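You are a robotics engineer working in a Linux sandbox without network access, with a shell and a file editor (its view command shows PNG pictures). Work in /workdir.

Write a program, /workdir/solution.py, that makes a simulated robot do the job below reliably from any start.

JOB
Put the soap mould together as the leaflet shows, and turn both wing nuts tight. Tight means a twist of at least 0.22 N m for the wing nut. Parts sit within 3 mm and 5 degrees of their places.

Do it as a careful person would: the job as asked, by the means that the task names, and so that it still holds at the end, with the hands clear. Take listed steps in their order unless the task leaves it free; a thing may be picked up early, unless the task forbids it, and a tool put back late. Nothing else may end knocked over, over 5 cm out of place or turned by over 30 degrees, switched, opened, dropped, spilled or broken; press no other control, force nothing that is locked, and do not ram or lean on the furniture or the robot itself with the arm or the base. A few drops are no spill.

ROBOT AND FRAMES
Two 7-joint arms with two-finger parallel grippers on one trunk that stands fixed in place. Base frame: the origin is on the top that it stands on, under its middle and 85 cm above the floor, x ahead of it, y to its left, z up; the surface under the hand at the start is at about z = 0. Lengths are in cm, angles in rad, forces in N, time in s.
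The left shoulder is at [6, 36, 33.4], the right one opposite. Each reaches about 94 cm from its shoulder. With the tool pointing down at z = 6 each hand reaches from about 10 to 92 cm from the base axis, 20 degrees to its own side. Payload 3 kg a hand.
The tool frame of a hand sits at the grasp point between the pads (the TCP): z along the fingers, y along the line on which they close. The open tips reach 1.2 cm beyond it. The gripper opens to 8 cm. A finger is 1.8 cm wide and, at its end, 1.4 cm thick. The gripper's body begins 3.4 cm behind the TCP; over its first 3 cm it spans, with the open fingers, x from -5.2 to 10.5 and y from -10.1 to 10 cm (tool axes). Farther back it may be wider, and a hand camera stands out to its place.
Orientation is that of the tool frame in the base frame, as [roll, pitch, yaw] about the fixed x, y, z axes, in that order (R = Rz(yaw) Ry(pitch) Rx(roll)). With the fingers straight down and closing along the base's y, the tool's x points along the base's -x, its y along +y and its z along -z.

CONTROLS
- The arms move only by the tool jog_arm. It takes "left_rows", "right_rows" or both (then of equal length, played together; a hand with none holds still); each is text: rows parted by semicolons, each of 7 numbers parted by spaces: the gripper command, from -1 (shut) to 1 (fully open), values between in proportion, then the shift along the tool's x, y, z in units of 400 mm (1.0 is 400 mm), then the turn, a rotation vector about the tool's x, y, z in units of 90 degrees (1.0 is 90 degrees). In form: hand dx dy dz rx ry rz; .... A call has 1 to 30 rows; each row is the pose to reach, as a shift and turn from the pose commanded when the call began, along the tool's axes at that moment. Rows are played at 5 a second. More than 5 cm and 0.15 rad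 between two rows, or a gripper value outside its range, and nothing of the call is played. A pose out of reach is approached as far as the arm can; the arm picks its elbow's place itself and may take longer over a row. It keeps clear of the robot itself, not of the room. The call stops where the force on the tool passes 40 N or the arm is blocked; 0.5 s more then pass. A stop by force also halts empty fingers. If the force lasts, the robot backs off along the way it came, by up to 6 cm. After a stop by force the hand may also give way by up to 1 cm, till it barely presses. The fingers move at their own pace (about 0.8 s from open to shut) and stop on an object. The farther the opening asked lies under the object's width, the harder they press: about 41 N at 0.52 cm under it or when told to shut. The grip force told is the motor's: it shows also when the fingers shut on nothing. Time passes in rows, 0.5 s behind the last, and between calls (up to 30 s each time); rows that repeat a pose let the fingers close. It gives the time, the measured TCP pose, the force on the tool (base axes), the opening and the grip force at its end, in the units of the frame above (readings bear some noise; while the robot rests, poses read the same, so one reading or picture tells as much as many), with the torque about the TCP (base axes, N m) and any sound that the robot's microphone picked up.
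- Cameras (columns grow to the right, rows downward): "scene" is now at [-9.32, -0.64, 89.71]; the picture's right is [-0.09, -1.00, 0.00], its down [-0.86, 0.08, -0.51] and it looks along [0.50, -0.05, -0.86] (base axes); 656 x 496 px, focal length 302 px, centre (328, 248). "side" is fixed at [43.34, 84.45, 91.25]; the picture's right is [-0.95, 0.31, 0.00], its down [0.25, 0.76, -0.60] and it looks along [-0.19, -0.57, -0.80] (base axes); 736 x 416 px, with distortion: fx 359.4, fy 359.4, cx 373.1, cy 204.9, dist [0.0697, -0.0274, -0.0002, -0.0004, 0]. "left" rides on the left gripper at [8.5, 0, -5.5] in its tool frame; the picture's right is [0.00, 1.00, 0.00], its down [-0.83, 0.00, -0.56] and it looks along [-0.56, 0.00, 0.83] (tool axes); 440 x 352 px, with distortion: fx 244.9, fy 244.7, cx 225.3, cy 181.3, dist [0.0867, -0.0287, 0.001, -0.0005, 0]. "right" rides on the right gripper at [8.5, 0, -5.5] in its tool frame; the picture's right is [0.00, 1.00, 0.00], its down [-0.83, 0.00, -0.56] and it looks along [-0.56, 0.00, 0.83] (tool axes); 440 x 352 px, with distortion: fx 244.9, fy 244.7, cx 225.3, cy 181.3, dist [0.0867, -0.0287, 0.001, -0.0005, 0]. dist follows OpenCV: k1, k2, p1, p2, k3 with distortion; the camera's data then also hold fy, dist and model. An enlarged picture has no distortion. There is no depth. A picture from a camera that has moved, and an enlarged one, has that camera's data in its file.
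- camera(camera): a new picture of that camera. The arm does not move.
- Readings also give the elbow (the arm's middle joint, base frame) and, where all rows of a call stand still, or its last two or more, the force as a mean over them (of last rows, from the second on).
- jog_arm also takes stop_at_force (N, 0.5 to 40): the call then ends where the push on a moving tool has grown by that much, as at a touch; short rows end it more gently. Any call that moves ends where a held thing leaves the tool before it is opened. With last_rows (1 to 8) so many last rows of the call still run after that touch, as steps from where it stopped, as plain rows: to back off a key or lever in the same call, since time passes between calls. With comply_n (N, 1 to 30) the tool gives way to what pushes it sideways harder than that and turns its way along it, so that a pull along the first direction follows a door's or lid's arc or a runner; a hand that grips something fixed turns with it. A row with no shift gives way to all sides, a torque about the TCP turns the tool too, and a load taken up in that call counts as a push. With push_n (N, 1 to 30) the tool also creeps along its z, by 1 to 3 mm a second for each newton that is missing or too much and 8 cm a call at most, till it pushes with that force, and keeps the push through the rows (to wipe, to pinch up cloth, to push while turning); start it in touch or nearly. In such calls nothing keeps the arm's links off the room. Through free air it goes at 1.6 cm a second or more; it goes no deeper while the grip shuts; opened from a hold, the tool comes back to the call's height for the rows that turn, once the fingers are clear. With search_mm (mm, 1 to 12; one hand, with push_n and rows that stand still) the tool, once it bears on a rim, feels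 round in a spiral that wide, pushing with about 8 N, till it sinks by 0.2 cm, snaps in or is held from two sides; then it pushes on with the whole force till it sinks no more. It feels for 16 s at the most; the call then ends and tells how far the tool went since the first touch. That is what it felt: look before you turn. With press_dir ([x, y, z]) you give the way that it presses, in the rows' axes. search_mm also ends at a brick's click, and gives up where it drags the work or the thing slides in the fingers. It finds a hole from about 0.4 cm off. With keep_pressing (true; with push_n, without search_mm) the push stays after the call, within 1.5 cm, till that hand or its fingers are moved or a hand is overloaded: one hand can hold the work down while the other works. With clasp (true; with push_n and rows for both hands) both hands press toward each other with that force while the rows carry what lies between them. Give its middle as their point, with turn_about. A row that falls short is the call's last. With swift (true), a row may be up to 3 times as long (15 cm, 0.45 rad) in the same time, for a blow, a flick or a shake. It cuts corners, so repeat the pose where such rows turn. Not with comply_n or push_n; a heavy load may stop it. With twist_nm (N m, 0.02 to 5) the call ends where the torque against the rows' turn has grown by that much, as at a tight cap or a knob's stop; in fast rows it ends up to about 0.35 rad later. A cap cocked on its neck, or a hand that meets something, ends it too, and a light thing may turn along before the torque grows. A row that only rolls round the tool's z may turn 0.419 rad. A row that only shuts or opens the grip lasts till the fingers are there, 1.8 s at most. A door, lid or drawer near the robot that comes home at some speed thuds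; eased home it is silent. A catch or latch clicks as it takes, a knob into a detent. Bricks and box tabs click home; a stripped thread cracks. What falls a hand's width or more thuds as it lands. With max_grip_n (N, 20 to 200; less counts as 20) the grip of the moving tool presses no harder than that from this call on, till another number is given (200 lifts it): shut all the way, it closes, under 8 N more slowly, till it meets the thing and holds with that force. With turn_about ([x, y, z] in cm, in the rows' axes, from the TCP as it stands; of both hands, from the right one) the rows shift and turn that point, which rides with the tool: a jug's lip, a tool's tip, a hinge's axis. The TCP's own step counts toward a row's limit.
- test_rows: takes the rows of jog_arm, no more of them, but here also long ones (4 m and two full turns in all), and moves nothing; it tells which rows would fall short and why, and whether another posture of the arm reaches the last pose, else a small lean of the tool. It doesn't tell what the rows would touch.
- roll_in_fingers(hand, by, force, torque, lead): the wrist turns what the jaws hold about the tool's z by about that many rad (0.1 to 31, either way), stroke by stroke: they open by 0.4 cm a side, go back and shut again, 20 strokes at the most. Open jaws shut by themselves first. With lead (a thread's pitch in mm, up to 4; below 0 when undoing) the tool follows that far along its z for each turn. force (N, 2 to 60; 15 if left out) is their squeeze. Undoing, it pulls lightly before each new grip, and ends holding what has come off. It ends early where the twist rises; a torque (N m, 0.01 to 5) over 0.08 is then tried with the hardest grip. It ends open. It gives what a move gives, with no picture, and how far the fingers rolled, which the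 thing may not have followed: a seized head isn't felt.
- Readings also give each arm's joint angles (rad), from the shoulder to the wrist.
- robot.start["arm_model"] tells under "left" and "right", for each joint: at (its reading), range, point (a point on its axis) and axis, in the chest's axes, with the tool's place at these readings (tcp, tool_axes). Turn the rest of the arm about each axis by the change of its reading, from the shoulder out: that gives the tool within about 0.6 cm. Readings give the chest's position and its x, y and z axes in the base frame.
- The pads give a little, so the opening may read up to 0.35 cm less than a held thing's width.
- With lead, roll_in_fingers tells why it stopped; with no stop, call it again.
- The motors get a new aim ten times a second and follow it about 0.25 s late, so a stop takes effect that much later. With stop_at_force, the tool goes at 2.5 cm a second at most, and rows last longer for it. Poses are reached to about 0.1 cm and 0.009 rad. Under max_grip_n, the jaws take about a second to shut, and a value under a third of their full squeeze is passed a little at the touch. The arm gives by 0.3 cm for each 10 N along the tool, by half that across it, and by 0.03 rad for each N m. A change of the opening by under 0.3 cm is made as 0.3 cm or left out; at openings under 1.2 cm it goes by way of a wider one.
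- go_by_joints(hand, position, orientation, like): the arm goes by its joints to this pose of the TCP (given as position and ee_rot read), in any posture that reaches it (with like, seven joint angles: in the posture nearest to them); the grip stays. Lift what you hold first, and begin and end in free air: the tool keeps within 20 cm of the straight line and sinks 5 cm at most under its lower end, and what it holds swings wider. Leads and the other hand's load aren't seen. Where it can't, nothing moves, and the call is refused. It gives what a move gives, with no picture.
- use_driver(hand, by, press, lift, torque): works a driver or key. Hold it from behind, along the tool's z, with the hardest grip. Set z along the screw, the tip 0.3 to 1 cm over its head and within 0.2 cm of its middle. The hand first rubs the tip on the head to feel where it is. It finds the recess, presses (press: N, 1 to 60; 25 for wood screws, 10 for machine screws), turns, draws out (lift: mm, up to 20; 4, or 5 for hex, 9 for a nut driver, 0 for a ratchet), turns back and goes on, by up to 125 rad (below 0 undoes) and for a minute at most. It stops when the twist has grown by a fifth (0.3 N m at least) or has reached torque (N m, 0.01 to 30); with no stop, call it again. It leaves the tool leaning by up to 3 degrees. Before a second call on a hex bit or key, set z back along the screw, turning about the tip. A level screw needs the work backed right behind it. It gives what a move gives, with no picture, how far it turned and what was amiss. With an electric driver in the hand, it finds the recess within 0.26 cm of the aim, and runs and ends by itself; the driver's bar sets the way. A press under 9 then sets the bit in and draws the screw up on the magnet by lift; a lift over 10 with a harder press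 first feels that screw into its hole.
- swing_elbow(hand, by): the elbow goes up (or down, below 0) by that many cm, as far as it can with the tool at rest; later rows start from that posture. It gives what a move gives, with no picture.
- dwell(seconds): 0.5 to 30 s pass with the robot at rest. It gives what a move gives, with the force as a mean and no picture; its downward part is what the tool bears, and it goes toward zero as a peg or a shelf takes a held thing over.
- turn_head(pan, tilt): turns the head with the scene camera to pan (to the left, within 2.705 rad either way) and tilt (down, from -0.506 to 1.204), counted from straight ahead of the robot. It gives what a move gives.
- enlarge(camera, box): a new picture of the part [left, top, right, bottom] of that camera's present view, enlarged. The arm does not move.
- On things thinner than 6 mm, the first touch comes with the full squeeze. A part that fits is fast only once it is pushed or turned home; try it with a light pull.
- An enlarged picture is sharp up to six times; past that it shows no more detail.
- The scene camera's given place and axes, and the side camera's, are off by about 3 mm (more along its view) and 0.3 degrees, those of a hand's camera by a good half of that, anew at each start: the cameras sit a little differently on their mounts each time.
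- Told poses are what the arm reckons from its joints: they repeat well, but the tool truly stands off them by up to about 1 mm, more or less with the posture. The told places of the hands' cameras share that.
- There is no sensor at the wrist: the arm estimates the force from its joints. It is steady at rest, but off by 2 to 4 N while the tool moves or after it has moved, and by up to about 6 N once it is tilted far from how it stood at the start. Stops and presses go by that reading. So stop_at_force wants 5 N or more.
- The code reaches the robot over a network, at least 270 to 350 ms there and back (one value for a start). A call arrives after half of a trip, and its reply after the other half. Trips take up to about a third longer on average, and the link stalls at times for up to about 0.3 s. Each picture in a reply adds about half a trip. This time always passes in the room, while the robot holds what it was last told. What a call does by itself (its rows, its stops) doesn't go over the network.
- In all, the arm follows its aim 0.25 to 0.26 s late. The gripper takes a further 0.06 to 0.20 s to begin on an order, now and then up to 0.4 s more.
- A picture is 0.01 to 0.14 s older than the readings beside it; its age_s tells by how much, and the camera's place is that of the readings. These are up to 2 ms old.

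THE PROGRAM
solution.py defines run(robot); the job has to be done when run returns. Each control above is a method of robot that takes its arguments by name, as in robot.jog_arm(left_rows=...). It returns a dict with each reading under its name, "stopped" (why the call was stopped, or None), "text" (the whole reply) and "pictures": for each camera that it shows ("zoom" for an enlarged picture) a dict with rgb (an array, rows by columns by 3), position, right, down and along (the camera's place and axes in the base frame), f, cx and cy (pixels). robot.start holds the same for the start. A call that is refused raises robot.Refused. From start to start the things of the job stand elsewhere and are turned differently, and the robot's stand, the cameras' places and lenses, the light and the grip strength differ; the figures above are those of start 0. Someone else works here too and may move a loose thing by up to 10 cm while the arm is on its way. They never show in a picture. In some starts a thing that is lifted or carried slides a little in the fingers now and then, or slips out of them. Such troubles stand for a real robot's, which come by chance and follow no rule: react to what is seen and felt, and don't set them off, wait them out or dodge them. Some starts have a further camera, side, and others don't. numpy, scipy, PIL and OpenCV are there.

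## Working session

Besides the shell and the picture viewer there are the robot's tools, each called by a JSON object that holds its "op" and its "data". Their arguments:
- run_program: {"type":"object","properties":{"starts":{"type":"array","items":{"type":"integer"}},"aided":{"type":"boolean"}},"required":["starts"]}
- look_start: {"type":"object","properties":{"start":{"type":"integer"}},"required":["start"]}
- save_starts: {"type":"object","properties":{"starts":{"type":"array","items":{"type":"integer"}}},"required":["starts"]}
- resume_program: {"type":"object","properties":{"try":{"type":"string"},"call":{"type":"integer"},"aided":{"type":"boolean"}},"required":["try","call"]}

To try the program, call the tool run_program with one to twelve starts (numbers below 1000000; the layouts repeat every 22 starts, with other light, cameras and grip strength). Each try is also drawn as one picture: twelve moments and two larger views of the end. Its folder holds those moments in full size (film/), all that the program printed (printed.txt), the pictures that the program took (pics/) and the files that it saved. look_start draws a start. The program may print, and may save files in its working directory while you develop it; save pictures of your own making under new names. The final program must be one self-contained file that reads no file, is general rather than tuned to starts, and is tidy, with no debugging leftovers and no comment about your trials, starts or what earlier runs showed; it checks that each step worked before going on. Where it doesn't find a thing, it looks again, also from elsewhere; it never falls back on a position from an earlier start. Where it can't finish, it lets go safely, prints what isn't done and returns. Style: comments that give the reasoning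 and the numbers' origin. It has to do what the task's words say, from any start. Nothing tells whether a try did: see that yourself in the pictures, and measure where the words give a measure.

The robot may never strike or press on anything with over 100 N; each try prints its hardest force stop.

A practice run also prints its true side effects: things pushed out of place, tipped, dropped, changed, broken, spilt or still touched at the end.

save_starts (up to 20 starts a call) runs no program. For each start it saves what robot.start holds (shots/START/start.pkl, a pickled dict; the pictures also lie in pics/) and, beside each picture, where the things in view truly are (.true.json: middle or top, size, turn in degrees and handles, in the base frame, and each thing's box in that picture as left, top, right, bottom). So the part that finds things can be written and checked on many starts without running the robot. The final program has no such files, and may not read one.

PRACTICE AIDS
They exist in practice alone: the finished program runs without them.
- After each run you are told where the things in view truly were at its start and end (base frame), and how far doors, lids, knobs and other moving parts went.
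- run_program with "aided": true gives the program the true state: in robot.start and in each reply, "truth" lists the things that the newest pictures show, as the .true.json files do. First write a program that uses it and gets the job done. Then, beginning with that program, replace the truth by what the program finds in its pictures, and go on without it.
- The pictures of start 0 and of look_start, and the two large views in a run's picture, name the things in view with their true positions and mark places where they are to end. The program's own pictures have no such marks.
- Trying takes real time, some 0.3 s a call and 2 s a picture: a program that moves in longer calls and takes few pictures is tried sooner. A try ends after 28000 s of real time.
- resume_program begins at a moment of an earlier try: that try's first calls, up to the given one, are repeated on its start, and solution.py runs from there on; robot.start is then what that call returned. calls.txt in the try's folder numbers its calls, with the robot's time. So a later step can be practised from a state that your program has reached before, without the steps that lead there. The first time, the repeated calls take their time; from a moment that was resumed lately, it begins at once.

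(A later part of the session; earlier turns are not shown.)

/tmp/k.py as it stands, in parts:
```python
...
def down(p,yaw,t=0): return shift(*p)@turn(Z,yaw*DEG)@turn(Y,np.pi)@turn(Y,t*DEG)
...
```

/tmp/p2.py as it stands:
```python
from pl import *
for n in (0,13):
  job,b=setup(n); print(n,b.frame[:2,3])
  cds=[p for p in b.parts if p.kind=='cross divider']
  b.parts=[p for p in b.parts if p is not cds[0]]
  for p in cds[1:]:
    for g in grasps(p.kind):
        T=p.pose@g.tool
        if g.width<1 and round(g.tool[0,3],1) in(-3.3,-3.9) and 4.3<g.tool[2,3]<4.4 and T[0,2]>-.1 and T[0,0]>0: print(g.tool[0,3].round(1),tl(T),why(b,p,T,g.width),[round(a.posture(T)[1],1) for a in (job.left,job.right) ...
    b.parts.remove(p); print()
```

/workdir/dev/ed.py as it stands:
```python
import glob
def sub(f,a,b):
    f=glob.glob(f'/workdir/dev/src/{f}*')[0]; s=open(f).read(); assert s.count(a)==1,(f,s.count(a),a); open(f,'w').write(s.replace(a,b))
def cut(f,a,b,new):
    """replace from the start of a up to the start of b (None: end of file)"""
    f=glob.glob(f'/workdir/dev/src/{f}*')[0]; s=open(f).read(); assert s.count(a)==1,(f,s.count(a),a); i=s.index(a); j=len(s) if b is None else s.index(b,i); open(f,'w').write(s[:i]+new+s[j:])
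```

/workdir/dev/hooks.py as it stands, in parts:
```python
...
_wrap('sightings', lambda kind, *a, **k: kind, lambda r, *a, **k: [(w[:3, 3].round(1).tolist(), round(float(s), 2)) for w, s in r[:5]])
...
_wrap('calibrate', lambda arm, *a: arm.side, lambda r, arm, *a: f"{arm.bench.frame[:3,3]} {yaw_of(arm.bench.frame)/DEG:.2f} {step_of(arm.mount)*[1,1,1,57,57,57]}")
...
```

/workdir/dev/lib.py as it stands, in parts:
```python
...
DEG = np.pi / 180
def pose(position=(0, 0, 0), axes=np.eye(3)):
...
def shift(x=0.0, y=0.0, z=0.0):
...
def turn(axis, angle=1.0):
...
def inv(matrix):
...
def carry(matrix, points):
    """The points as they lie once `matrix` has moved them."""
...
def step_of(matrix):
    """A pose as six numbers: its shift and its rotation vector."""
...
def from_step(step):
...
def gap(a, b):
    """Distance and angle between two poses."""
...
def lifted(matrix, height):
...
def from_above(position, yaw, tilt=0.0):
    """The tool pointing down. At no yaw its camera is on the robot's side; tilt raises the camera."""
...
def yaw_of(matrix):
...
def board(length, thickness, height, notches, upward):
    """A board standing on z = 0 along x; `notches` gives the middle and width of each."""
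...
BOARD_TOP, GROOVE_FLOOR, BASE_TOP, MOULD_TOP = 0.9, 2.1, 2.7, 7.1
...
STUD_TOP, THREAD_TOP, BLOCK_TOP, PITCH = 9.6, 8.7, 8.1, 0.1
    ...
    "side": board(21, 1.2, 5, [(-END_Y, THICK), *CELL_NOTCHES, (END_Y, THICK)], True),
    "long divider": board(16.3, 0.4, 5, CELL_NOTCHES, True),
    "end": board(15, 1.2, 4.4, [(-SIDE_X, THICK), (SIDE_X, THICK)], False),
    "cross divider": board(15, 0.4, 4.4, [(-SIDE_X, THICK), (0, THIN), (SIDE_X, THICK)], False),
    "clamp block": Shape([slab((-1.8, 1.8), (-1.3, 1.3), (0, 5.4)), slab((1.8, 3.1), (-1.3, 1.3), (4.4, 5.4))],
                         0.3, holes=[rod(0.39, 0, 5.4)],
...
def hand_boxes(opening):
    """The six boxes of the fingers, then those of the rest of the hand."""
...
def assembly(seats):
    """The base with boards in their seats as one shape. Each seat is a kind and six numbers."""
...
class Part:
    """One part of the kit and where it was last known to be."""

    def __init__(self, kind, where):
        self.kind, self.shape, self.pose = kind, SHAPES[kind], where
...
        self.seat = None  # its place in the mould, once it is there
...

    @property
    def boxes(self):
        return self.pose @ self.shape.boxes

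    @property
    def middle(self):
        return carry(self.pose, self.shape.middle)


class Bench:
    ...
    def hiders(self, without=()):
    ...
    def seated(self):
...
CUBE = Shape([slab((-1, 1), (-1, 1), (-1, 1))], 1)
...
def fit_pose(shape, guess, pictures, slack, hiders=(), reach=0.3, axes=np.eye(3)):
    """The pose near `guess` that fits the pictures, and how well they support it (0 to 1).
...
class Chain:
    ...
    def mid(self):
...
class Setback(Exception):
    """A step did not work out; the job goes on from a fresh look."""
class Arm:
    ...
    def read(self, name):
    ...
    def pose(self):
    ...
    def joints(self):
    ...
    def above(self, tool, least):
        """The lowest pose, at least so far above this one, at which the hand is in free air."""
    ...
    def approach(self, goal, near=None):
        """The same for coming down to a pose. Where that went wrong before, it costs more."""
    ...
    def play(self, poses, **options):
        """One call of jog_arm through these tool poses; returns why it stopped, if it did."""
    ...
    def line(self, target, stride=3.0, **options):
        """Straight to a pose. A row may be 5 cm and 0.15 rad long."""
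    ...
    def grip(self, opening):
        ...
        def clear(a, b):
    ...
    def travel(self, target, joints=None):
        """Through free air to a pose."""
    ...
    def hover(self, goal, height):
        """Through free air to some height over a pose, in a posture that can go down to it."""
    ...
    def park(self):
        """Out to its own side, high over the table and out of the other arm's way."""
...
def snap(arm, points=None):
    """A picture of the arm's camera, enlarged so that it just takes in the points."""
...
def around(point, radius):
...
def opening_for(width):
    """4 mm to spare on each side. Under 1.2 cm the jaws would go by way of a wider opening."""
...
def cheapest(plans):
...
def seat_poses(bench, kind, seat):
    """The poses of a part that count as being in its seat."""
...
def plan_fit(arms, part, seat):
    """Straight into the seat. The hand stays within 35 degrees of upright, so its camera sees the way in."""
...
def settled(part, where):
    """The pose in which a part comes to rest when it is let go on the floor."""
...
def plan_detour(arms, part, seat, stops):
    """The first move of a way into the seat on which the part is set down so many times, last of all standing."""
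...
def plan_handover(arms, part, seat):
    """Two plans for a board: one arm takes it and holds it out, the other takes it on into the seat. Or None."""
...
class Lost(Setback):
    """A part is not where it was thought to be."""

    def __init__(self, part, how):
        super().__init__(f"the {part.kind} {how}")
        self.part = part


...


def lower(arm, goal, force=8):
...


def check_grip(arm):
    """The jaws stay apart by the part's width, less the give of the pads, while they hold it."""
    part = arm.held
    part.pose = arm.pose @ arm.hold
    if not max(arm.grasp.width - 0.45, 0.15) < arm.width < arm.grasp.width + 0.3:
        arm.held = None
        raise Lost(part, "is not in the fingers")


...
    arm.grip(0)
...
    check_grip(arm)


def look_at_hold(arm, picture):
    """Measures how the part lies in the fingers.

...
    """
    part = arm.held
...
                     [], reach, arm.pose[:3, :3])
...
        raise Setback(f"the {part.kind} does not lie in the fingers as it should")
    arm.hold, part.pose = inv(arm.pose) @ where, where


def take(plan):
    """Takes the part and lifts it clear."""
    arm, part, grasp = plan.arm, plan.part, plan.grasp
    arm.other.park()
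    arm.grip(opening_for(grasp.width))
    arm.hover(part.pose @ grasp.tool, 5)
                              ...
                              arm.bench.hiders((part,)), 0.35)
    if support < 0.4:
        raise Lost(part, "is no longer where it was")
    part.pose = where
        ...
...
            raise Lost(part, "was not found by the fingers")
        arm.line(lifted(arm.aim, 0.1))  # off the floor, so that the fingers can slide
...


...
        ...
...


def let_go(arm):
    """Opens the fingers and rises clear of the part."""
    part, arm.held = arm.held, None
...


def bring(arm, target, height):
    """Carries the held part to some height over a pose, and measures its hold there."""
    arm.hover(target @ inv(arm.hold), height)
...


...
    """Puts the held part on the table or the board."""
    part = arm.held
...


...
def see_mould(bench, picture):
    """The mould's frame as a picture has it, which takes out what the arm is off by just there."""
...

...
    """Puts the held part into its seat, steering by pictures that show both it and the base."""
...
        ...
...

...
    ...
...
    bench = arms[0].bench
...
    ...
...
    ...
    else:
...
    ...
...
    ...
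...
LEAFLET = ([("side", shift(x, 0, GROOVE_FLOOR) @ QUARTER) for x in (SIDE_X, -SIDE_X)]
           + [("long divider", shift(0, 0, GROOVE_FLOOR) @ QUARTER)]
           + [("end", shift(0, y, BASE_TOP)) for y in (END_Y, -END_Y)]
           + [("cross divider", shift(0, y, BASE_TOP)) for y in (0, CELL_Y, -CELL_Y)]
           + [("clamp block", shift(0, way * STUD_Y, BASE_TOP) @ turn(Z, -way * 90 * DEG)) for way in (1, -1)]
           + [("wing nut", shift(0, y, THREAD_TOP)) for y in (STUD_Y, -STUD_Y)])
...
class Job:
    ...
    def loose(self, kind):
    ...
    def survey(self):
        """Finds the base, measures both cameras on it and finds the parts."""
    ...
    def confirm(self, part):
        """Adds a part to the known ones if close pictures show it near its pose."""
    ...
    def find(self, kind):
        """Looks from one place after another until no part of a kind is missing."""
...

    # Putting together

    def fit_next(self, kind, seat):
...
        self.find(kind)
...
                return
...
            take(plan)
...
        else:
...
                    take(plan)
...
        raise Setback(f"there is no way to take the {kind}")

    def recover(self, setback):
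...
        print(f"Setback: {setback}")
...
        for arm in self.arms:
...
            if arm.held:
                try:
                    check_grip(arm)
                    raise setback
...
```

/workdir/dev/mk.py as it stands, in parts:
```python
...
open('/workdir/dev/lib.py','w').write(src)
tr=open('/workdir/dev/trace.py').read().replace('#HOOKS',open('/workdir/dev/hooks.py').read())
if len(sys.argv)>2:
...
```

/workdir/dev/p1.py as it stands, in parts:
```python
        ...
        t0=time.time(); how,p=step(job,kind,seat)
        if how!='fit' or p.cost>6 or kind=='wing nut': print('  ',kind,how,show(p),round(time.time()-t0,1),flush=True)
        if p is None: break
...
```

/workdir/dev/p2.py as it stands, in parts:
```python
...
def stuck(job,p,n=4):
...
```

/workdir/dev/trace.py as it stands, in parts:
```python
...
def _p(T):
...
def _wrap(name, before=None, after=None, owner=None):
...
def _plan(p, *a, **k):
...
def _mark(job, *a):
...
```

```bash
cd /workdir
cat > dev/src/70_hands.py <<'E'


# ----------------------------------------------------------------------------
# Taking and placing
# ----------------------------------------------------------------------------

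class Lost(Setback):
    """A part is not where it was thought to be."""

    def __init__(self, part, how):
        super().__init__(f"the {part.kind} {how}")
        self.part = part


def steer(arm, goal, **options):
    """Straight to a tool pose. Going on from the commanded pose takes out what the arm lags by."""
    return arm.line(goal @ inv(arm.pose) @ arm.aim, **options)


def lower(arm, goal, force=8):
    """Down to a tool pose and 3 mm on, as the arm gives that much, unless something stops
    the tool. Returns how far over the pose it is then."""
    steer(arm, lifted(goal, -0.3), stride=0.4, stop_at_force=force)
    return arm.pose[2, 3] - goal[2, 3]


def check_grip(arm):
    """The jaws stay apart by the part's width, less the give of the pads, while they hold it."""
    part = arm.held
    part.pose = arm.pose @ arm.hold
    if not max(arm.grasp.width - 0.45, 0.15) < arm.width < arm.grasp.width + 0.3:
        arm.held = None
        raise Lost(part, "is not in the fingers")


def close_on(arm, part, grasp):
    """Shuts the fingers on a part. The pads bring it into their plane and leave it as it is otherwise."""
    off = step_of(inv(arm.pose) @ part.pose @ grasp.tool) * (1, 0, 1, 0, 1, 0)
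    arm.grip(0)
    arm.held, arm.grasp, arm.hold = part, grasp, from_step(off) @ inv(grasp.tool)
    check_grip(arm)


def look_at_hold(arm, picture):
    """Measures how the part lies in the fingers.

    One view can hardly tell a shift along the part from one toward the camera, so a slide counts
    only where it explains the picture clearly better than a firm hold does.
    """
    part = arm.held
    fits = [fit_pose(part.shape, arm.pose @ arm.hold, [picture], (slide, 0.05, slide, 0.003, swing, 0.01),
                     [], reach, arm.pose[:3, :3])
            for slide, swing, reach in ((0.04, 0.01, 0.15), (0.3, 0.08, 0.3), (0.6, 0.2, 0.8))]
    where, support = fits[np.argmax([support - 0.04 * k for k, (_, support) in enumerate(fits)])]
    if support < 0.35:
        raise Setback(f"the {part.kind} does not lie in the fingers as it should")
    arm.hold, part.pose = inv(arm.pose) @ where, where


def take(plan):
    """Takes the part and lifts it clear."""
    arm, part, grasp = plan.arm, plan.part, plan.grasp
    arm.other.park()
    arm.grip(opening_for(grasp.width))
    arm.hover(part.pose @ grasp.tool, 5)
    # It may have been moved since it was seen, but it still rests at the same height.
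    picture = snap(arm, np.r_[carry(part.pose, part.shape.corners), around(part.middle, 3.5)])
    where, support = fit_pose(part.shape, part.pose, [picture], (0.2, 0.2, 0.02, 0.01, 0.01, 0.05),
                              arm.bench.hiders((part,)), 0.35)
    if support < 0.4:
        raise Lost(part, "is no longer where it was")
    part.pose = where
    goal = where @ grasp.tool
    arm.line(lifted(goal, 2.5))
    if steer(arm, goal, stride=0.5, stop_at_force=8):
        if gap(goal, arm.pose)[0] > 0.3:
            raise Lost(part, "was not found by the fingers")
        arm.line(lifted(arm.aim, 0.1))  # off the floor, so that the fingers can slide
    close_on(arm, part, grasp)
    arm.line(arm.above(arm.aim, 2), stride=1.5)
    check_grip(arm)


def hand_over(give, receive):
    """One arm takes the part and holds it out; the other takes it from there."""
    giver, taker, part = give.arm, receive.arm, give.part
    take(give)
    giver.travel(give.target @ give.grasp.tool)
    check_grip(giver)
    look_at_hold(giver, snap(giver))
    taker.grip(opening_for(receive.grasp.width) + 1)
    taker.travel(part.pose @ receive.grasp.tool @ shift(z=-6))
    check_grip(giver)
    in_front = [(CUBE, each) for each in giver.pose @ hand_boxes(giver.width)]
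    part.pose, support = fit_pose(part.shape, part.pose, [snap(taker)], (0.15,) * 3 + (0.02,) * 3, in_front, 0.4)
    if support < 0.35 or steer(taker, part.pose @ receive.grasp.tool, stride=0.5, stop_at_force=8):
        taker.line(taker.aim @ shift(z=-6))
        raise Setback(f"the {taker.side} hand does not get at the {part.kind}")
    close_on(taker, part, receive.grasp)
    giver.held = None
    giver.grip(opening_for(give.grasp.width) + 1)
    giver.line(giver.aim @ shift(z=-6))
    giver.park()
    check_grip(taker)


def let_go(arm):
    """Opens the fingers and rises clear of the part."""
    part, arm.held = arm.held, None
    part.pose = arm.pose @ arm.hold
    arm.grip(opening_for(arm.grasp.width))
    arm.line(arm.above(arm.aim, 5), stride=2)


def bring(arm, target, height):
    """Carries the held part to some height over a pose, and measures its hold there."""
    arm.hover(target @ inv(arm.hold), height)
    check_grip(arm)
    look_at_hold(arm, snap(arm))


def set_down(arm, target):
    """Puts the held part on the table or the board."""
    part = arm.held
    bring(arm, target, 3)
    goal = target @ inv(arm.hold)
    arm.line(lifted(goal, 1))
    lower(arm, goal, 5)
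    check_grip(arm)
    arm.line(lifted(arm.aim, 0.15))  # pressed on the floor, a leaning part would be flicked away
    let_go(arm)
    part.pose = settled(part, target)


# How far over its seat each kind first meets the mould.
ENTRY = {"side": BASE_TOP - GROOVE_FLOOR, "long divider": BASE_TOP - GROOVE_FLOOR, "end": MOULD_TOP - BASE_TOP,
         "cross divider": MOULD_TOP - BASE_TOP, "clamp block": STUD_TOP - BASE_TOP, "wing nut": STUD_TOP - THREAD_TOP}


def see_mould(bench, picture):
    """The mould's frame as a picture has it, which takes out what the arm is off by just there."""
    boards = [part for part in bench.seated() if part.is_board]
    shape = assembly(tuple((part.kind, *step_of(part.seat).round(6)) for part in boards))
    return fit_pose(shape, bench.frame, [picture], (0.1, 0.1, 0.05, 0.002, 0.002, 0.005), bench.hiders(boards)[1:], 0.25)[0]


def put_in(arm, target):
    """Puts the held part into its seat, steering by pictures that show both it and the base."""
    part, bench = arm.held, arm.bench
    seat, entry = inv(bench.frame) @ target, ENTRY[part.kind]
    bring(arm, target, entry + 2)
    for _ in range(3):
        arm.line(lifted(target, entry + 1.5) @ inv(arm.hold))
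        for height in (0.8, 0.3):
            picture = snap(arm)
            check_grip(arm)
            look_at_hold(arm, picture)
            goal = see_mould(bench, picture) @ seat @ inv(arm.hold)
            steer(arm, lifted(goal, entry + height))
        short, before = lower(arm, goal), np.inf
        # The fits have only 0.6 mm of play: where the part bears on a rim, it feels round for its way.
        while 0.25 < short < before - 0.15:
            arm.play([arm.aim] * 2, push_n=10, search_mm=3, press_dir=(-arm.aim[2, :3]).tolist())
            short, before = arm.pose[2, 3] - goal[2, 3], short
        check_grip(arm)
        if short < 0.35:
            let_go(arm)
            return check_seat(arm, part, target)
        arm.line(lifted(arm.aim, entry + 1 - short), stride=1)
    raise Setback(f"the {part.kind} stops {10 * short:.0f} mm over its seat")


def in_place(part, target):
    """Whether a part is as near its place as the job asks: 3 mm and 5 degrees."""
    return (np.linalg.norm(part.middle - carry(target, part.shape.middle)) < 0.3
            and gap(part.pose, target)[1] < (20 if part.kind == "wing nut" else 4.5) * DEG)


def check_seat(arm, part, target):
    """Looks whether the part, let go, stands in its seat."""
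    bench = arm.bench
    picture = snap(arm, np.r_[carry(target, part.shape.corners), around(part.middle, 6)])
    part.pose = target
    frame = see_mould(bench, picture)
    where, support = fit_pose(part.shape, frame @ inv(bench.frame) @ target, [picture],
                              (0.1, 0.1, 0.1, 0.05, 0.05, 0.05), bench.hiders((part,)), 0.25)
    part.pose = bench.frame @ inv(frame) @ where
    if support < 0.35 or not in_place(part, target):
        raise Lost(part, "does not stand in its seat")
    part.pose, part.seat = target, inv(bench.frame) @ target


# ----------------------------------------------------------------------------
# Tightening
# ----------------------------------------------------------------------------

# The fingers work as a spanner: 2.2 cm apart and across the wings, they meet them after 43 degrees.
# Squeezed between the pads instead, the wings' tips would cam out before the nut is tight.
SPANNER, CLEAR_OF_WINGS, PLAY = 2.2, 5.4, 43 * DEG
TWIST = 0.6  # N m: the 0.22 asked for, and the 0.3 by which the arm's reading may be off


def spin(arm, angle, stride=0.4, **options):
    """Turns the hand about its fingers, clockwise from above. Returns how far it got, and why it stopped."""
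    start, count, roll = arm.aim, int(np.ceil(abs(angle) / stride)), arm.roll
    stopped = arm.play([start @ turn(Z, angle * k / count) for k in (*range(1, count + 1), count)], **options)
    if stopped:
        arm.aim = start @ turn(Z, arm.roll - roll)
    return arm.roll - roll, stopped


def tighten(arms, nut):
    """Runs a nut down its stud by half turns, and pulls it tight."""
    bench = arms[0].bench

    def across(where):
        """The hand over the stud, its pads level with the wings all the way down."""
        return from_above((*where[:2, 3], bench.frame[2, 3] + BLOCK_TOP + 2.1), yaw_of(where))

    # Each stroke ends at the same roll of the wrist, so that the strokes lie mid-way between its stops.
    end = (np.pi + PLAY) / 2
    options = [(arm.approach(tool), arm, tool) for arm in arms for tool in (across(nut.pose), across(nut.pose) @ turn(Z, np.pi))]
    cost, arm, tool = min(((cost + (arm is not arms[0]), arm, tool) for (_, cost), arm, tool in options), key=lambda each: each[0])
    arm.other.park()
    arm.grip(CLEAR_OF_WINGS)
    arm.hover(tool, 3)
    stud = see_stud(arm, nut, (THREAD_TOP + BLOCK_TOP) / 2)
    wings = (yaw_of(tool) - yaw_of(across(nut.pose)) + np.pi / 2) % np.pi - np.pi / 2
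    spin(arm, (arm.roll + wings + end) % np.pi - end - arm.roll)
    if steer(arm, pose(across(stud)[:3, 3], arm.pose[:3, :3]), stride=0.5, stop_at_force=8):
        raise Setback("the fingers do not get down beside the wing nut")
    # 6 mm of thread at a pitch of 1 mm are 12 half turns.
    for _ in range(16):
        arm.grip(SPANNER)
        if spin(arm, end - arm.roll, twist_nm=TWIST)[1]:
            # Ease off, and feel slowly that it is the nut that holds against the hand.
            spin(arm, -0.5)
            if spin(arm, 0.9, stride=0.05, twist_nm=TWIST)[1]:
                break
        wings = arm.roll - PLAY
        spin(arm, -PLAY)
        arm.grip(CLEAR_OF_WINGS)
        spin(arm, (wings + end + 0.2) % np.pi - end - 0.2 - arm.roll)
    else:
        raise Setback("the wing nut does not get tight")
    spin(arm, -PLAY)
    nut.pose = pose(nut.pose[:3, 3]) @ turn(Z, yaw_of(arm.pose))
    arm.grip(CLEAR_OF_WINGS)
    arm.line(lifted(arm.aim, 3))
    see_stud(arm, nut, BLOCK_TOP)
    if nut.pose[2, 3] - bench.frame[2, 3] > BLOCK_TOP + 0.3:
        raise Setback("the wing nut is stuck above its block")
    nut.tight = True


def see_stud(arm, nut, height):
    """Measures how high a nut is on its stud and how its wings stand. Returns the stud's foot."""
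    picture = snap(arm, around(nut.middle, 8))
    stud = see_mould(arm.bench, picture) @ shift(*nut.seat[:2, 3])
    guess = stud @ shift(z=height) @ turn(Z, yaw_of(nut.pose))
    where, support = fit_pose(nut.shape, guess, [picture], (0.03, 0.03, 0.3, 0.01, 0.01, 0.2), arm.bench.hiders((nut,)), 0.4)
    if support < 0.35:
        raise Lost(nut, "is not to be seen on its stud")
    nut.pose = where
    return stud
E
cat > /tmp/edit.py <<'E'
from ed import *
sub('25','''        self.seat = None  # its place in the mould, once it is there
''','''        self.is_board = self.shape.size > 10
        self.seat = None  # its place in the mould, once it is there
        self.tight = False
''')
sub('50','''    @property
    def width(self):''','''    @property
    def roll(self):
        """How far the last joint has turned the hand about its fingers, from the middle of its range."""
        return (self.joints[6] - self.chain.mid[6]) * np.sign(self.chain.axes[6] @ self.chain.tool[:3, 2])

    @property
    def width(self):''')
cut('80','    # Putting together',None,'''    # Putting together

    def fit_next(self, kind, seat):
        """One move toward a step of the leaflet."""
        self.find(kind)
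        parts, arms = self.loose(kind), self.arms
        for part, (_, target) in itertools.product(parts, seat_poses(self.bench, kind, seat)):
            if in_place(part, target):
                part.pose, part.seat = target, inv(self.bench.frame) @ target
                return
        if plan := cheapest(plan_fit(arms, part, seat) for part in parts):
            take(plan)
            return put_in(plan.arm, plan.target)
        if parts[0].is_board:
            for part in parts:
                if plans := plan_handover(arms, part, seat):
                    hand_over(*plans)
                    return put_in(plans[1].arm, plans[1].target)
        else:
            for stops in (1, 2):
                if plan := cheapest(plan_detour(arms, part, seat, stops) for part in parts):
                    take(plan)
                    return set_down(plan.arm, plan.target)
        raise Setback(f"there is no way to take the {kind}")

    def recover(self, setback):
        """Gets both hands empty and into free air, and looks for what has gone astray."""
        print(f"Setback: {setback}")
        lost = [setback.part] if isinstance(setback, Lost) else []
        for arm in self.arms:
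            if arm.errand is not None and not lost:
                arm.mishaps.append(arm.errand)
            if arm.held:
                try:
                    check_grip(arm)
                    raise setback
                except Lost as loss:
                    lost.append(loss.part)
            if arm.width < opening_for(0) or arm.opening == 0:
                arm.grip(opening_for(arm.width))
            if arm.pose[2, 3] < 15:
                arm.line(arm.above(arm.aim, 4))
        for part in lost:
            self.bench.parts.remove(part)
            part.pose[2, 3] -= max(0, part.middle[2] - 5)
            self.confirm(Part(part.kind, part.pose))

    def fitted(self, seat):
        """The part that is in a seat, if one is."""
        return next((part for part in self.bench.seated() if gap(part.seat, seat)[0] < 1), None)

    def assemble(self):
        for kind, seat in LEAFLET:
            for _ in range(9):
                try:
                    part = self.fitted(seat)
                    if part is None:
                        self.fit_next(kind, seat)
                    elif kind == "wing nut" and not part.tight:
                        tighten(self.arms, part)
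                    else:
                        break
                except Setback as setback:
                    self.recover(setback)
            else:
                raise Setback(f"the {kind} is not in")


def run(robot):
    job = Job(robot)
    try:
        job.survey()
        job.assemble()
        for arm in job.arms:
            arm.park()
        print("The mould is together and both wing nuts are tight.")
    except Setback as setback:
        print(f"Not done: {setback}")
''')
E
PYTHONPATH=dev python /tmp/edit.py
python - <<'E'
s=open('/workdir/dev/hooks.py').read()
s=s.replace("_wrap('plan_move', None, _plan)\nfor _n in ('take', 'put_in', 'set_down'): _wrap(_n, _plan)",
"""_wrap('take', _plan)
for _n in ('put_in', 'set_down'): _wrap(_n, lambda arm, t: _p(t))
_wrap('hand_over', lambda a, b: _plan(a) + ' => ' + _plan(b))
_wrap('check_seat', lambda *a: '', lambda r, arm, part, t: 'ok')
_wrap('tighten', lambda arms, nut: _mark(_JOB[0], nut))
_wrap('spin', None, lambda r, arm, angle, *a, **k: f"{angle/DEG:.0f}: {r[0]/DEG:.0f} roll {arm.roll/DEG:.0f}" if k else '#')""")
open('/workdir/dev/hooks.py','w').write(s)
E
python dev/mk.py && python -c "import solution"
```

```text
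(no output)
```

{"op": "run_program", "data": {"starts": [0,8,10,18], "aided": true}}

```text
start 0: the program ran to its end; ended at 676 s after 350 calls; force stops 0; side effects: none; picture: runs/027_start0/film.png
truly, at the start (base frame, cm): mould side middle [28.3, 28.8, 3.7], turned 0.0 degrees; mould side middle [28.3, 21.0, 3.7], turned 0.0 degrees; long divider middle [28.3, 24.9, 3.7], turned 0.0 degrees; mould end middle [30.3, -13.7, 3.4], turned 0.0 degrees; mould end middle [30.3, -17.0, 3.4], turned 0.0 degrees; cross divider middle [30.3, -19.9, 3.4], turned 0.0 degrees; cross divider middle [30.3, -22.6, 3.4], turned 0.0 degrees; cross divider middle [30.3, -25.3, 3.4], turned 0.0 degrees; clamp block middle [18.1, 13.1, 3.6], turned -90.0 degrees; clamp block middle [18.1, 5.1, 3.6], turned -90.0 degrees; wing nut middle [15.4, -6.0, 1.7], turned 129.0 degrees; wing nut middle [17.0, -14.3, 1.7], turned -103.0 degrees; sprayer pump handle middle [58.0, 7.0, 24.1], slid to 0.0 (shut 0.0, open 9.0); shutter crank middle [65.1, -23.0, 38.4], turned to 0.0 degrees (shut 0.0, open 360.0); stain spray trigger middle [45.3, 20.3, 18.3], turned to -0.0 degrees (shut 0.0, open 18.0); battery charger plug middle [70.7, -19.0, 14.0], turned -90.0 degrees
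truly, at the end (base frame, cm): mould side middle [25.9, 3.2, 4.6], turned 90.0 degrees; mould side middle [37.5, 3.1, 4.6], turned -90.0 degrees; long divider middle [31.7, 3.1, 4.6], turned -90.0 degrees; mould end middle [31.8, 12.0, 4.9], turned 180.0 degrees; mould end middle [31.6, -5.7, 4.9], turned 0.0 degrees; cross divider middle [31.8, 7.3, 4.9], turned 0.0 degrees; cross divider middle [31.7, -1.0, 4.9], turned 180.0 degrees; cross divider middle [30.3, -25.3, 3.4], turned 0.0 degrees; clamp block middle [31.8, 13.9, 5.4], turned 90.0 degrees; clamp block middle [31.8, -7.6, 5.4], turned -90.0 degrees; wing nut middle [13.1, -5.2, 0.8], turned 74.0 degrees; wing nut middle [19.0, -14.8, 1.7], turned -178.0 degrees; soap mould board middle [28.3, 2.0, 1.2], turned -90.0 degrees; mould base middle [31.7, 3.2, 5.3], turned -90.0 degrees; soap flaker crank middle [24.3, -38.0, 9.8], turned to 0.0 degrees (shut 0.0, open 360.0); rechargeable battery middle [44.8, -17.0, 2.5], turned -90.0 degrees
truly, parts that move: sprayer pump handle slides from 0 (shut) to 90 (open) mm: 0 at the start, 0 to 0 on the way, 0 at the end; shutter crank turns from 0 (shut) to 360 (open) degrees: 0 at the start, 0 to 0 on the way, 0 at the end; stain spray trigger turns from 0 (shut) to 18 (open) degrees: -0 at the start, -0 to -0 on the way, -0 at the end; soap flaker crank turns from 0 (shut) to 360 (open) degrees: 0 at the start, 0 to 0 on the way, 0 at the end; softener pump slides from 0 (shut) to 13 (open) mm: -0 at the start, -0 to -0 on the way, -0 at the end; detergent pump slides from 0 (shut) to 13 (open) mm: -0 at the start, -0 to -0 on the way, -0 at the end; grater drum turns from 0 (shut) to 360 (open) degrees: 0 at the start, 0 to 0 on the way, 0 at the end; flake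 drawer slides from 0 (shut) to 80 (open) mm: 0 at the start, 0 to 0 on the way, 0 at the end
Setback: the wing nut is no longer where it was
Setback: the left arm was stopped on its way: stopped (left hand): the held thing left the tool; the commanded pose is now the measured one
Setback: the wing nut is no longer where it was
Setback: the wing nut is no longer where it was
Setback: the wing nut is no longer where it was
Not done: the wing nut is not in
calls 350 t 675.5 cpu 116

start 8: the program ran to its end; ended at 1020 s after 568 calls; force stops 0; side effects: none; picture: runs/027_start8/film.png
truly, at the start (base frame, cm): mould side middle [33.3, 28.8, 3.7], turned 0.0 degrees; mould side middle [33.3, 21.0, 3.7], turned 0.0 degrees; long divider middle [33.3, 24.9, 3.7], turned 0.0 degrees; mould end middle [35.3, -13.7, 3.4], turned 0.0 degrees; mould end middle [35.3, -17.0, 3.4], turned 0.0 degrees; cross divider middle [35.3, -19.9, 3.4], turned 0.0 degrees; cross divider middle [35.3, -22.6, 3.4], turned 0.0 degrees; cross divider middle [35.3, -25.3, 3.4], turned 0.0 degrees; clamp block middle [20.7, -16.9, 3.6], turned 175.0 degrees; clamp block middle [23.1, 5.2, 3.6], turned -90.0 degrees; wing nut middle [23.1, -3.0, 2.0], turned -90.0 degrees; wing nut middle [22.0, -25.0, 1.7], turned 78.0 degrees; shutter crank middle [70.1, -23.0, 38.4], turned to 0.0 degrees (shut 0.0, open 360.0); stain spray trigger middle [50.3, 20.3, 18.3], turned to -0.0 degrees (shut 0.0, open 18.0); sprayer pump handle middle [63.0, 7.0, 24.1], slid to 0.0 (shut 0.0, open 9.0); stain spray middle [53.5, 20.8, 11.8], turned -170.0 degrees
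truly, at the end (base frame, cm): mould side middle [30.9, 3.2, 4.6], turned 90.0 degrees; mould side middle [42.5, 3.2, 4.6], turned -90.0 degrees; long divider middle [36.7, 3.2, 4.6], turned -90.0 degrees; mould end middle [36.8, 12.0, 4.9], turned 180.0 degrees; mould end middle [36.7, -5.6, 4.9], turned 0.0 degrees; cross divider middle [36.8, 7.5, 4.9], turned 180.0 degrees; cross divider middle [36.7, -1.1, 4.9], turned 180.0 degrees; cross divider middle [35.3, -25.3, 3.4], turned 0.0 degrees; clamp block middle [36.8, 14.0, 5.4], turned 90.0 degrees; clamp block middle [36.7, -7.5, 5.4], turned -90.0 degrees; wing nut middle [36.7, 14.6, 9.4], turned 29.0 degrees; wing nut middle [22.0, -25.3, 1.7], turned 78.0 degrees; softener pump middle [64.0, 64.0, 22.9], slid to -0.0 (shut 0.0, open 1.3); water pitcher middle [28.6, 79.0, 8.5], turned -125.0 degrees; detergent pump middle [64.0, 78.0, 22.9], slid to -0.0 (shut 0.0, open 1.3); soap mould leaflet middle [47.4, 52.8, 13.3], turned -90.0 degrees
truly, parts that move: shutter crank turns from 0 (shut) to 360 (open) degrees: 0 at the start, 0 to 0 on the way, 0 at the end; stain spray trigger turns from 0 (shut) to 18 (open) degrees: -0 at the start, -0 to -0 on the way, -0 at the end; sprayer pump handle slides from 0 (shut) to 90 (open) mm: 0 at the start, 0 to 0 on the way, 0 at the end; sprayer vent button slides from 0 (shut) to 4 (open) mm: -0 at the start, -0 to -0 on the way, -0 at the end; sprayer trigger button slides from 0 (shut) to 4 (open) mm: -0 at the start, -0 to -0 on the way, -0 at the end; soap flaker crank turns from 0 (shut) to 360 (open) degrees: 0 at the start, 0 to 0 on the way, 0 at the end; grater drum turns from 0 (shut) to 360 (open) degrees: 0 at the start, 0 to 0 on the way, 0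 at the end; flake drawer slides from 0 (shut) to 80 (open) mm: 0 at the start, 0 to 0 on the way, 0 at the end
Setback: the cross divider is not in the fingers
Setback: the wing nut is no longer where it was
Setback: the wing nut does not get tight
Setback: the wing nut is not to be seen on its stud
Setback: no camera gets there
Setback: no camera gets there
Setback: no camera gets there
Setback: no camera gets there
Setback: no camera gets there
Not done: the wing nut is not in
calls 568 t 1019.4 cpu 130

start 10: the program ran to its end; ended at 741 s after 425 calls; force stops 0; side effects: none; picture: runs/027_start10/film.png
truly, at the start (base frame, cm): mould side middle [33.3, 23.8, 3.7], turned 0.0 degrees; mould side middle [33.3, 16.0, 3.7], turned 0.0 degrees; long divider middle [33.3, 19.9, 3.7], turned 0.0 degrees; mould end middle [35.3, -18.7, 3.4], turned 0.0 degrees; mould end middle [35.3, -22.0, 3.4], turned 0.0 degrees; cross divider middle [35.3, -24.9, 3.4], turned 0.0 degrees; cross divider middle [35.3, -27.6, 3.4], turned 0.0 degrees; cross divider middle [35.3, -30.3, 3.4], turned 0.0 degrees; clamp block middle [23.1, 8.2, 3.6], turned -90.0 degrees; clamp block middle [19.8, -24.4, 3.6], turned 43.0 degrees; wing nut middle [23.1, -8.0, 2.0], turned -90.0 degrees; wing nut middle [20.4, -15.2, 1.7], turned 28.0 degrees; sprayer pump handle middle [63.0, 2.0, 24.1], slid to 0.0 (shut 0.0, open 9.0); sprayer trigger button middle [63.0, -3.8, 21.0], slid to -0.0 (shut 0.0, open 0.4); stain spray trigger middle [50.3, 15.3, 18.3], turned to -0.0 degrees (shut 0.0, open 18.0); pressure sprayer middle [63.0, 1.3, 10.5], turned 90.0 degrees
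truly, at the end (base frame, cm): mould side middle [30.9, -1.8, 4.6], turned 89.0 degrees; mould side middle [42.5, -2.0, 4.6], turned -91.0 degrees; long divider middle [36.7, -1.9, 4.6], turned -91.0 degrees; mould end middle [36.8, 7.0, 4.9], turned 179.0 degrees; mould end middle [36.6, -10.7, 4.9], turned -1.0 degrees; cross divider middle [36.7, 2.3, 4.9], turned -1.0 degrees; cross divider middle [36.6, -6.1, 4.9], turned 179.0 degrees; cross divider middle [35.3, -30.3, 3.4], turned 0.0 degrees; clamp block middle [36.7, -12.7, 5.4], turned -91.0 degrees; clamp block middle [36.8, 8.9, 5.4], turned 89.0 degrees; wing nut middle [36.8, 9.6, 9.1], turned -84.0 degrees; wing nut middle [23.6, -19.8, 1.7], turned 180.0 degrees; soap mould board middle [33.3, -3.0, 1.2], turned -90.0 degrees; mould base middle [36.7, -1.8, 5.3], turned -90.0 degrees; soap flaker crank middle [29.3, -43.0, 9.8], turned to 0.0 degrees (shut 0.0, open 360.0); rechargeable battery middle [49.8, -22.0, 2.5], turned -90.0 degrees
truly, parts that move: sprayer pump handle slides from 0 (shut) to 90 (open) mm: 0 at the start, 0 to 0 on the way, 0 at the end; sprayer trigger button slides from 0 (shut) to 4 (open) mm: -0 at the start, -0 to -0 on the way, -0 at the end; stain spray trigger turns from 0 (shut) to 18 (open) degrees: -0 at the start, -0 to -0 on the way, -0 at the end; soap flaker crank turns from 0 (shut) to 360 (open) degrees: 0 at the start, 0 to 0 on the way, 0 at the end; flake drawer slides from 0 (shut) to 80 (open) mm: 0 at the start, 0 to 0 on the way, 0 at the end; detergent pump slides from 0 (shut) to 13 (open) mm: -0 at the start, -0 to -0 on the way, -0 at the end; softener pump slides from 0 (shut) to 13 (open) mm: -0 at the start, -0 to -0 on the way, -0 at the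 end; hand-crank washer lid turns from 0 (shut) to 100 (open) degrees: -0 at the start, -0 to -0 on the way, -0 at the end
Setback: the wing nut is no longer where it was
Setback: the wing nut is no longer where it was
Setback: the wing nut is no longer where it was
Setback: the wing nut is no longer where it was
Not done: the wing nut is not in
calls 425 t 740.8 cpu 57

start 18: the program ran to its end; ended at 1088 s after 570 calls; force stops 0; side effects: none; picture: runs/027_start18/film.png
truly, at the start (base frame, cm): mould side middle [33.3, 28.8, 3.7], turned 0.0 degrees; mould side middle [33.3, 21.0, 3.7], turned 0.0 degrees; long divider middle [33.3, 24.9, 3.7], turned 0.0 degrees; mould end middle [35.3, -13.7, 3.4], turned 0.0 degrees; mould end middle [17.2, -19.5, 0.6], turned -87.0 degrees; cross divider middle [35.3, -19.9, 3.4], turned 0.0 degrees; cross divider middle [35.3, -22.6, 3.4], turned 0.0 degrees; cross divider middle [35.3, -25.3, 3.4], turned 0.0 degrees; clamp block middle [23.1, 13.2, 3.6], turned -90.0 degrees; clamp block middle [24.8, -19.1, 3.6], turned -101.0 degrees; wing nut middle [23.1, -3.0, 2.0], turned -90.0 degrees; wing nut middle [23.1, -10.2, 2.0], turned -90.0 degrees; sprayer pump handle middle [63.0, 7.0, 24.1], slid to 0.0 (shut 0.0, open 9.0); stain spray trigger middle [50.3, 20.3, 18.3], turned to -0.0 degrees (shut 0.0, open 18.0); shutter crank middle [70.1, -23.0, 38.4], turned to 0.0 degrees (shut 0.0, open 360.0); sprayer trigger button middle [63.0, 1.2, 21.0], slid to -0.0 (shut 0.0, open 0.4)
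truly, at the end (base frame, cm): mould side middle [30.9, 3.1, 4.6], turned 90.0 degrees; mould side middle [42.5, 3.1, 4.6], turned -90.0 degrees; long divider middle [36.7, 3.1, 4.6], turned -90.0 degrees; mould end middle [36.8, 11.9, 4.9], turned 180.0 degrees; mould end middle [36.8, -5.7, 4.9], turned 0.0 degrees; cross divider middle [36.8, 7.3, 4.9], turned 0.0 degrees; cross divider middle [36.8, -1.2, 4.9], turned 180.0 degrees; cross divider middle [35.3, -25.3, 3.4], turned 0.0 degrees; clamp block middle [36.7, 14.0, 5.4], turned 90.0 degrees; clamp block middle [36.6, -7.6, 5.4], turned -91.0 degrees; wing nut middle [23.1, -3.0, 2.0], turned -90.0 degrees; wing nut middle [36.7, 14.6, 9.4], turned 28.0 degrees; softener pump middle [64.0, 64.0, 22.9], slid to -0.0 (shut 0.0, open 1.3); water pitcher middle [28.6, 79.0, 8.5], turned -125.0 degrees; detergent pump middle [64.0, 78.0, 22.9], slid to -0.0 (shut 0.0, open 1.3); soap mould leaflet middle [47.4, 52.8, 13.3], turned -90.0 degrees
truly, parts that move: sprayer pump handle slides from 0 (shut) to 90 (open) mm: 0 at the start, 0 to 0 on the way, 0 at the end; stain spray trigger turns from 0 (shut) to 18 (open) degrees: -0 at the start, -0 to -0 on the way, -0 at the end; shutter crank turns from 0 (shut) to 360 (open) degrees: 0 at the start, 0 to 0 on the way, 0 at the end; sprayer trigger button slides from 0 (shut) to 4 (open) mm: -0 at the start, -0 to -0 on the way, -0 at the end; grater drum turns from 0 (shut) to 360 (open) degrees: 0 at the start, 0 to 0 on the way, 0 at the end; soap flaker crank turns from 0 (shut) to 360 (open) degrees: 0 at the start, 0 to 0 on the way, 0 at the end; flake drawer slides from 0 (shut) to 80 (open) mm: 0 at the start, 0 to 0 on the way, 0 at the end;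 softener pump slides from 0 (shut) to 13 (open) mm: -0 at the start, -0 to -0 on the way, -0 at the end
Setback: the wing nut does not get tight
Setback: the wing nut is not to be seen on its stud
Setback: no camera gets there
Setback: no camera gets there
Setback: no camera gets there
Setback: no camera gets there
Setback: no camera gets there
Setback: no camera gets there
Not done: the wing nut is not in
calls 570 t 1087.7 cpu 124
```

```bash
cd /workdir && awk '/STATE wing nut/{f=1} f' runs/027_start18/log.txt | grep -v "fit_pose -> MOULD" | cut -c1-210 | head -75
```

```text
 247  451.5 fit_next STATE wing nut [ 0.   11.45  8.7 ]
 247  451.5   take left wing nut c1.5 at[0.   0.   1.95] w4.10 tilt 0->0 from [-13.56 -13.32   0.9 ] r[ -0.4  -0.2 -89.4] to [-0.   11.45  8.7 ] r[  0.   0. -60.]
 248  455.9     . jog l [36.68 -8.29 12.69] F [-2.3 -0.4  0.2] M [ 0.06 -0.24 -0.05] w 4.89   
 249  457.5     . go_ l [34.   -4.96 19.6 ] F [-0.5  1.  -1.1] M [-0.03 -0.1   0.02] w 4.89   
 250  461.3     . go_ l [ 23.18 -10.17   7.77] F [-1.4 -0.6  0.9] M [ 0.05 -0.16 -0.01] w 4.89   
 251  461.3     fit_pose -> wing nut 0.76 [-13.52 -13.3    0.9 ] r[ -0.7  -0.3 -90.2] moved [-0.01  0.05 -0.   -0.33 -0.04 -0.8 ] 0.0s
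 252  463.2     . jog l [ 23.17 -10.22   5.29] F [-0.5 -0.3 -0.7] M [-0.07  0.02  0.02] w 4.89   
 253  465.2     . jog l [ 23.3  -10.18   2.79] F [-1.6 -0.1  0.8] M [ 0.09 -0.26  0.03] w 4.89 {'stop_at_force': 8}  
 254  466.7     . jog l [ 23.3  -10.17   2.8 ] F [-1.4  0.3  1. ] M [ 0.09 -0.26  0.01] w 4.06   
 255  468.2     . jog l [ 23.26 -10.15   4.83] F [-1.8 -0.3  0.3] M [ 0.1  -0.21  0.04] w 4.06   
 255  468.2   put_in [-0.   11.45  8.7 ] r[  0.   0. -60.]
 256  469.9     . go_ l [ 23.27 -10.13  14.84] F [-1.1 -0.6 -0.8] M [ 0.08 -0.13  0.08] w 4.06   
 257  472.6     . go_ l [36.73 14.52 13.51] F [-1.6  0.7 -0.1] M [-0.06 -0.26  0.06] w 4.06   
 258  472.6     fit_pose -> wing nut 0.74 [ 0.04 11.32 11.64] r[ -0.2  -0.3 -59.4] moved [ 0.04  0.02  0.02 -0.16 -0.06  0.46] 0.0s
 258  472.6     fit_pose -> wing nut 0.73 [ 0.06 11.33 11.61] r[ -1.2  -0.3 -59.4] moved [ 0.04  0.05 -0.01 -1.21 -0.07  0.49] 0.0s
 258  472.6     fit_pose -> wing nut 0.73 [ 0.06 11.34 11.61] r[ -1.3  -0.3 -59.4] moved [ 0.04  0.05 -0.01 -1.29 -0.07  0.49] 0.0s
 258  472.6     look_at_hold -> [ 0.04 -0.06  0.02 -0.17 -0.06  0.46] 0.1s
 259  475.2     . jog l [36.74 14.61 12.93] F [-1.9 -0.7  0.6] M [ 0.12 -0.24 -0.01] w 4.06   
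 260  475.2     fit_pose -> wing nut 0.77 [ 0.06 11.45 11.08] r[ -0.1   0.1 -59.5] moved [-0.01  0.02  0.01 -0.18 -0.07  0.45] 0.0s
 260  475.2     fit_pose -> wing nut 0.76 [ 0.07 11.45 11.05] r[ -1.3   0.1 -59.5] moved [-0.01  0.03 -0.01 -1.38 -0.07  0.47] 0.0s
 260  475.2     fit_pose -> wing nut 0.76 [ 0.07 11.45 11.05] r[ -1.1   0.1 -59.5] moved [-0.01  0.03 -0.01 -1.24 -0.07  0.48] 0.0s
 260  475.2     look_at_hold -> [ 0.03 -0.04  0.04 -0.36 -0.13  0.91] 0.0s
 261  477.2     . jog l [36.7  14.62 12.32] F [-2.3 -0.9  0.1] M [ 0.05 -0.27 -0.01] w 4.06   
 262  477.2     fit_pose -> wing nut 0.78 [ 0.04 11.46 10.49] r[ -0.2   0.  -59.6] moved [ 0.    0.02  0.02 -0.16 -0.06  0.39] 0.0s
 262  477.2     fit_pose -> wing nut 0.77 [ 0.04 11.47 10.48] r[ -1.1   0.  -59.6] moved [ 0.    0.02  0.01 -1.01 -0.05  0.38] 0.0s
 262  477.2     fit_pose -> wing nut 0.77 [ 0.04 11.47 10.47] r[ -0.9   0.  -59.6] moved [ 0.    0.03  0.01 -0.79 -0.06  0.44] 0.0s
 262  477.2     look_at_hold -> [ 0.03 -0.02  0.06 -0.51 -0.19  1.29] 0.1s
 263  479.1     . jog l [36.75 14.62 11.9 ] F [-1.8 -0.8  0.2] M [ 0.01 -0.19 -0.03] w 4.06   
 264  480.6     . jog l [36.74 14.67 11.44] F [-1.   0.3  1.2] M [-0.03 -0.18  0.  ] w 4.06 {'stop_at_force': 8} stopped in row 3 (left hand): TOUCH; the c 
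 264  480.6     lower -> 0.81 0.0s
 265  487.5     . jog l [36.77 14.66 10.63] F [-0.2 -0.3  2. ] M [ 0.17 -0.08  0.02] w 4.03 {'push_n': 10, 'search_mm': 3, 'press_dir': [0.01, -0.0, 1.0]} stopped in row 2 (left hand): it sank and bears again, 
 266  489.0     . jog l [36.76 14.67 10.62] F [-1.  -0.6  1.5] M [ 0.11 -0.08  0.02] w 4.94   
 267  490.6     . jog l [36.77 14.69 15.62] F [-1.4 -0.4 -1.4] M [ 0.01 -0.19 -0.02] w 4.94   
 267  490.6     check_seat 
 268  490.6       fit_pose -> wing nut 0.77 [ 0.03 11.45  8.7 ] r[ -0.6   1.  -60. ] moved [-0.1   0.01 -0.06 -0.6   0.97  0.06] 0.0s
 268  490.6     check_seat -> ok 0.1s
 268  490.6 tighten STATE wing nut
 269  493.9   . go_ l [35.19 41.96 29.41] F [-0.1  0.3  2.5] M [-0.06 -0.07 -0.03] w 4.94   
 270  496.3   . go_ l [33.58 69.09 43.21] F [-1.4  1.   0.3] M [-0.1  -0.27 -0.03] w 4.94   
 271  498.7   . jog r [ 33.52 -69.12  43.24] F [0.  1.5 0.6] M [-0.02  0.18  0.19] w 5.41   
 272  500.9   . go_ r [ 35.08 -27.27  33.17] F [ 0.2  1.7 -0.4] M [-0.27  0.08 -0.14] w 5.41   
 273  503.9   . go_ r [36.62 14.62 23.16] F [0.7 0.7 1.4] M [-0.09 -0.03  0.05] w 5.41   
 274  503.9   fit_pose -> wing nut 0.67 [-0.02 11.28  8.83] r[ -0.1  -0.1 -62.5] moved [-0.02 -0.02  0.39 -0.08 -0.15 -2.76] 0.0s
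 275  505.8   . jog r [36.68 14.6  23.13] F [0.  0.5 0.9] M [-0.05 -0.09  0.02] w 5.41   
 276  512.1   . jog r [36.65 14.41 10.18] F [1.1 1.3 1.2] M [-0.45  0.04  0.  ] w 5.41 {'stop_at_force': 8}  
 277  513.8   . jog r [36.65 14.41 10.19] F [1.1 1.3 1.2] M [-0.44  0.05  0.03] w 2.21   
 278  516.0   . jog r [36.65 14.42 10.18] F [-0.2  0.5 -0.4] M [0.14 0.05 0.03] w 2.21 {'twist_nm': 0.6}  
 278  516.0   spin -> 125: 113 roll 100 0.0s
 279  517.5   . jog r [36.65 14.39 10.16] F [0.2 0.1 0.2] M [-0.12  0.03  0.11] w 2.21   
 280  519.2   . jog r [36.64 14.4  10.15] F [0.2 0.  0.1] M [-0.13  0.07  0.1 ] w 5.41   
 281  520.4   . jog r [36.64 14.39 10.14] F [ 0.1  0.5 -0.4] M [-0.2   0.12 -0.1 ] w 5.41   
 282  521.9   . jog r [36.63 14.4  10.14] F [ 0.1  0.5 -0.3] M [-0.22  0.11 -0.11] w 2.21   
 283  523.5   . jog r [36.6  14.43 10.14] F [-1.7  4.   0.2] M [-0.3   0.16  0.22] w 2.21 {'twist_nm': 0.6}  
 283  523.5   spin -> 54: 49 roll 106 0.0s
 284  525.0   . jog r [36.66 14.4  10.13] F [-0.3  0.6  0.2] M [-0.08 -0.01  0.11] w 2.21   
 285  526.6   . jog r [36.65 14.4  10.11] F [-0.2  0.7  0.2] M [-0.09  0.    0.12] w 5.41   
 286  529.5   . jog r [36.64 14.4  10.16] F [-0.6  0.1  0.6] M [-0.16  0.01  0.  ] w 5.41   
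 287  531.2   . jog r [36.64 14.4  10.14] F [-0.8  0.   0.4] M [-0.17  0.01  0.  ] w 2.21   
 288  534.3   . jog r [36.56 14.43 10.1 ] F [-2.4  1.9  0.5] M [-0.09 -0.08 -0.15] w 2.21 {'twist_nm': 0.6}  
 288  534.3   spin -> 210: 190 roll 91 0.0s
 289  535.8   . jog r [36.63 14.37 10.19] F [-0.2  1.7 -0.2] M [-0.27  0.09  0.02] w 2.21   
 290  537.4   . jog r [36.62 14.37 10.13] F [-0.1  1.6 -0.4] M [-0.14  0.09  0.02] w 5.41   
 291  538.7   . jog r [36.71 14.35 10.13] F [ 0.6  1.4 -1. ] M [-0.35  0.12 -0.04] w 5.41   
 292  540.5   . jog r [36.71 14.35 10.14] F [ 0.6  1.4 -1. ] M [-0.35  0.11 -0.03] w 2.21   
 293  542.2   . jog r [36.63 14.43 10.14] F [-1.2  2.   0.5] M [-0.22  0.14  0.06] w 2.21 {'twist_nm': 0.6}  
 293  542.2   spin -> 64: 57 roll 105 0.0s
 294  543.7   . jog r [36.66 14.39 10.12] F [ 0.2  0.1 -0.2] M [-0.17  0.08  0.1 ] w 2.21   
 295  545.8   . jog r [36.65 14.4  10.11] F [ 0.2  0.1 -0.2] M [-0.18  0.07  0.1 ] w 5.41   
 296  548.6   . jog r [36.65 14.4  10.15] F [0.4 0.9 0. ] M [-0.13  0.01  0.15] w 5.41   
 297  550.3   . jog r [36.65 14.4  10.14] F [ 0.4  0.9 -0.1] M [-0.14  0.01  0.15] w 2.21   
 298  553.3   . jog r [36.66 14.38 10.11] F [-1.6  1.8  0.4] M [-0.21  0.05  0.04] w 2.21 {'twist_nm': 0.6}  
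 298  553.3   spin -> 210: 188 roll 89 0.0s
 299  554.8   . jog r [36.7  14.37 10.19] F [0.1 0.7 0.4] M [-0.19 -0.09 -0.01] w 2.21   
 300  556.4   . jog r [36.68 14.37 10.18] F [0.1 0.7 0.4] M [-0.21 -0.1   0.  ] w 5.41   
 301  557.7   . jog r [36.66 14.38 10.17] F [-0.2  0.6  0.2] M [-0.17 -0.11 -0.02] w 5.41   
```

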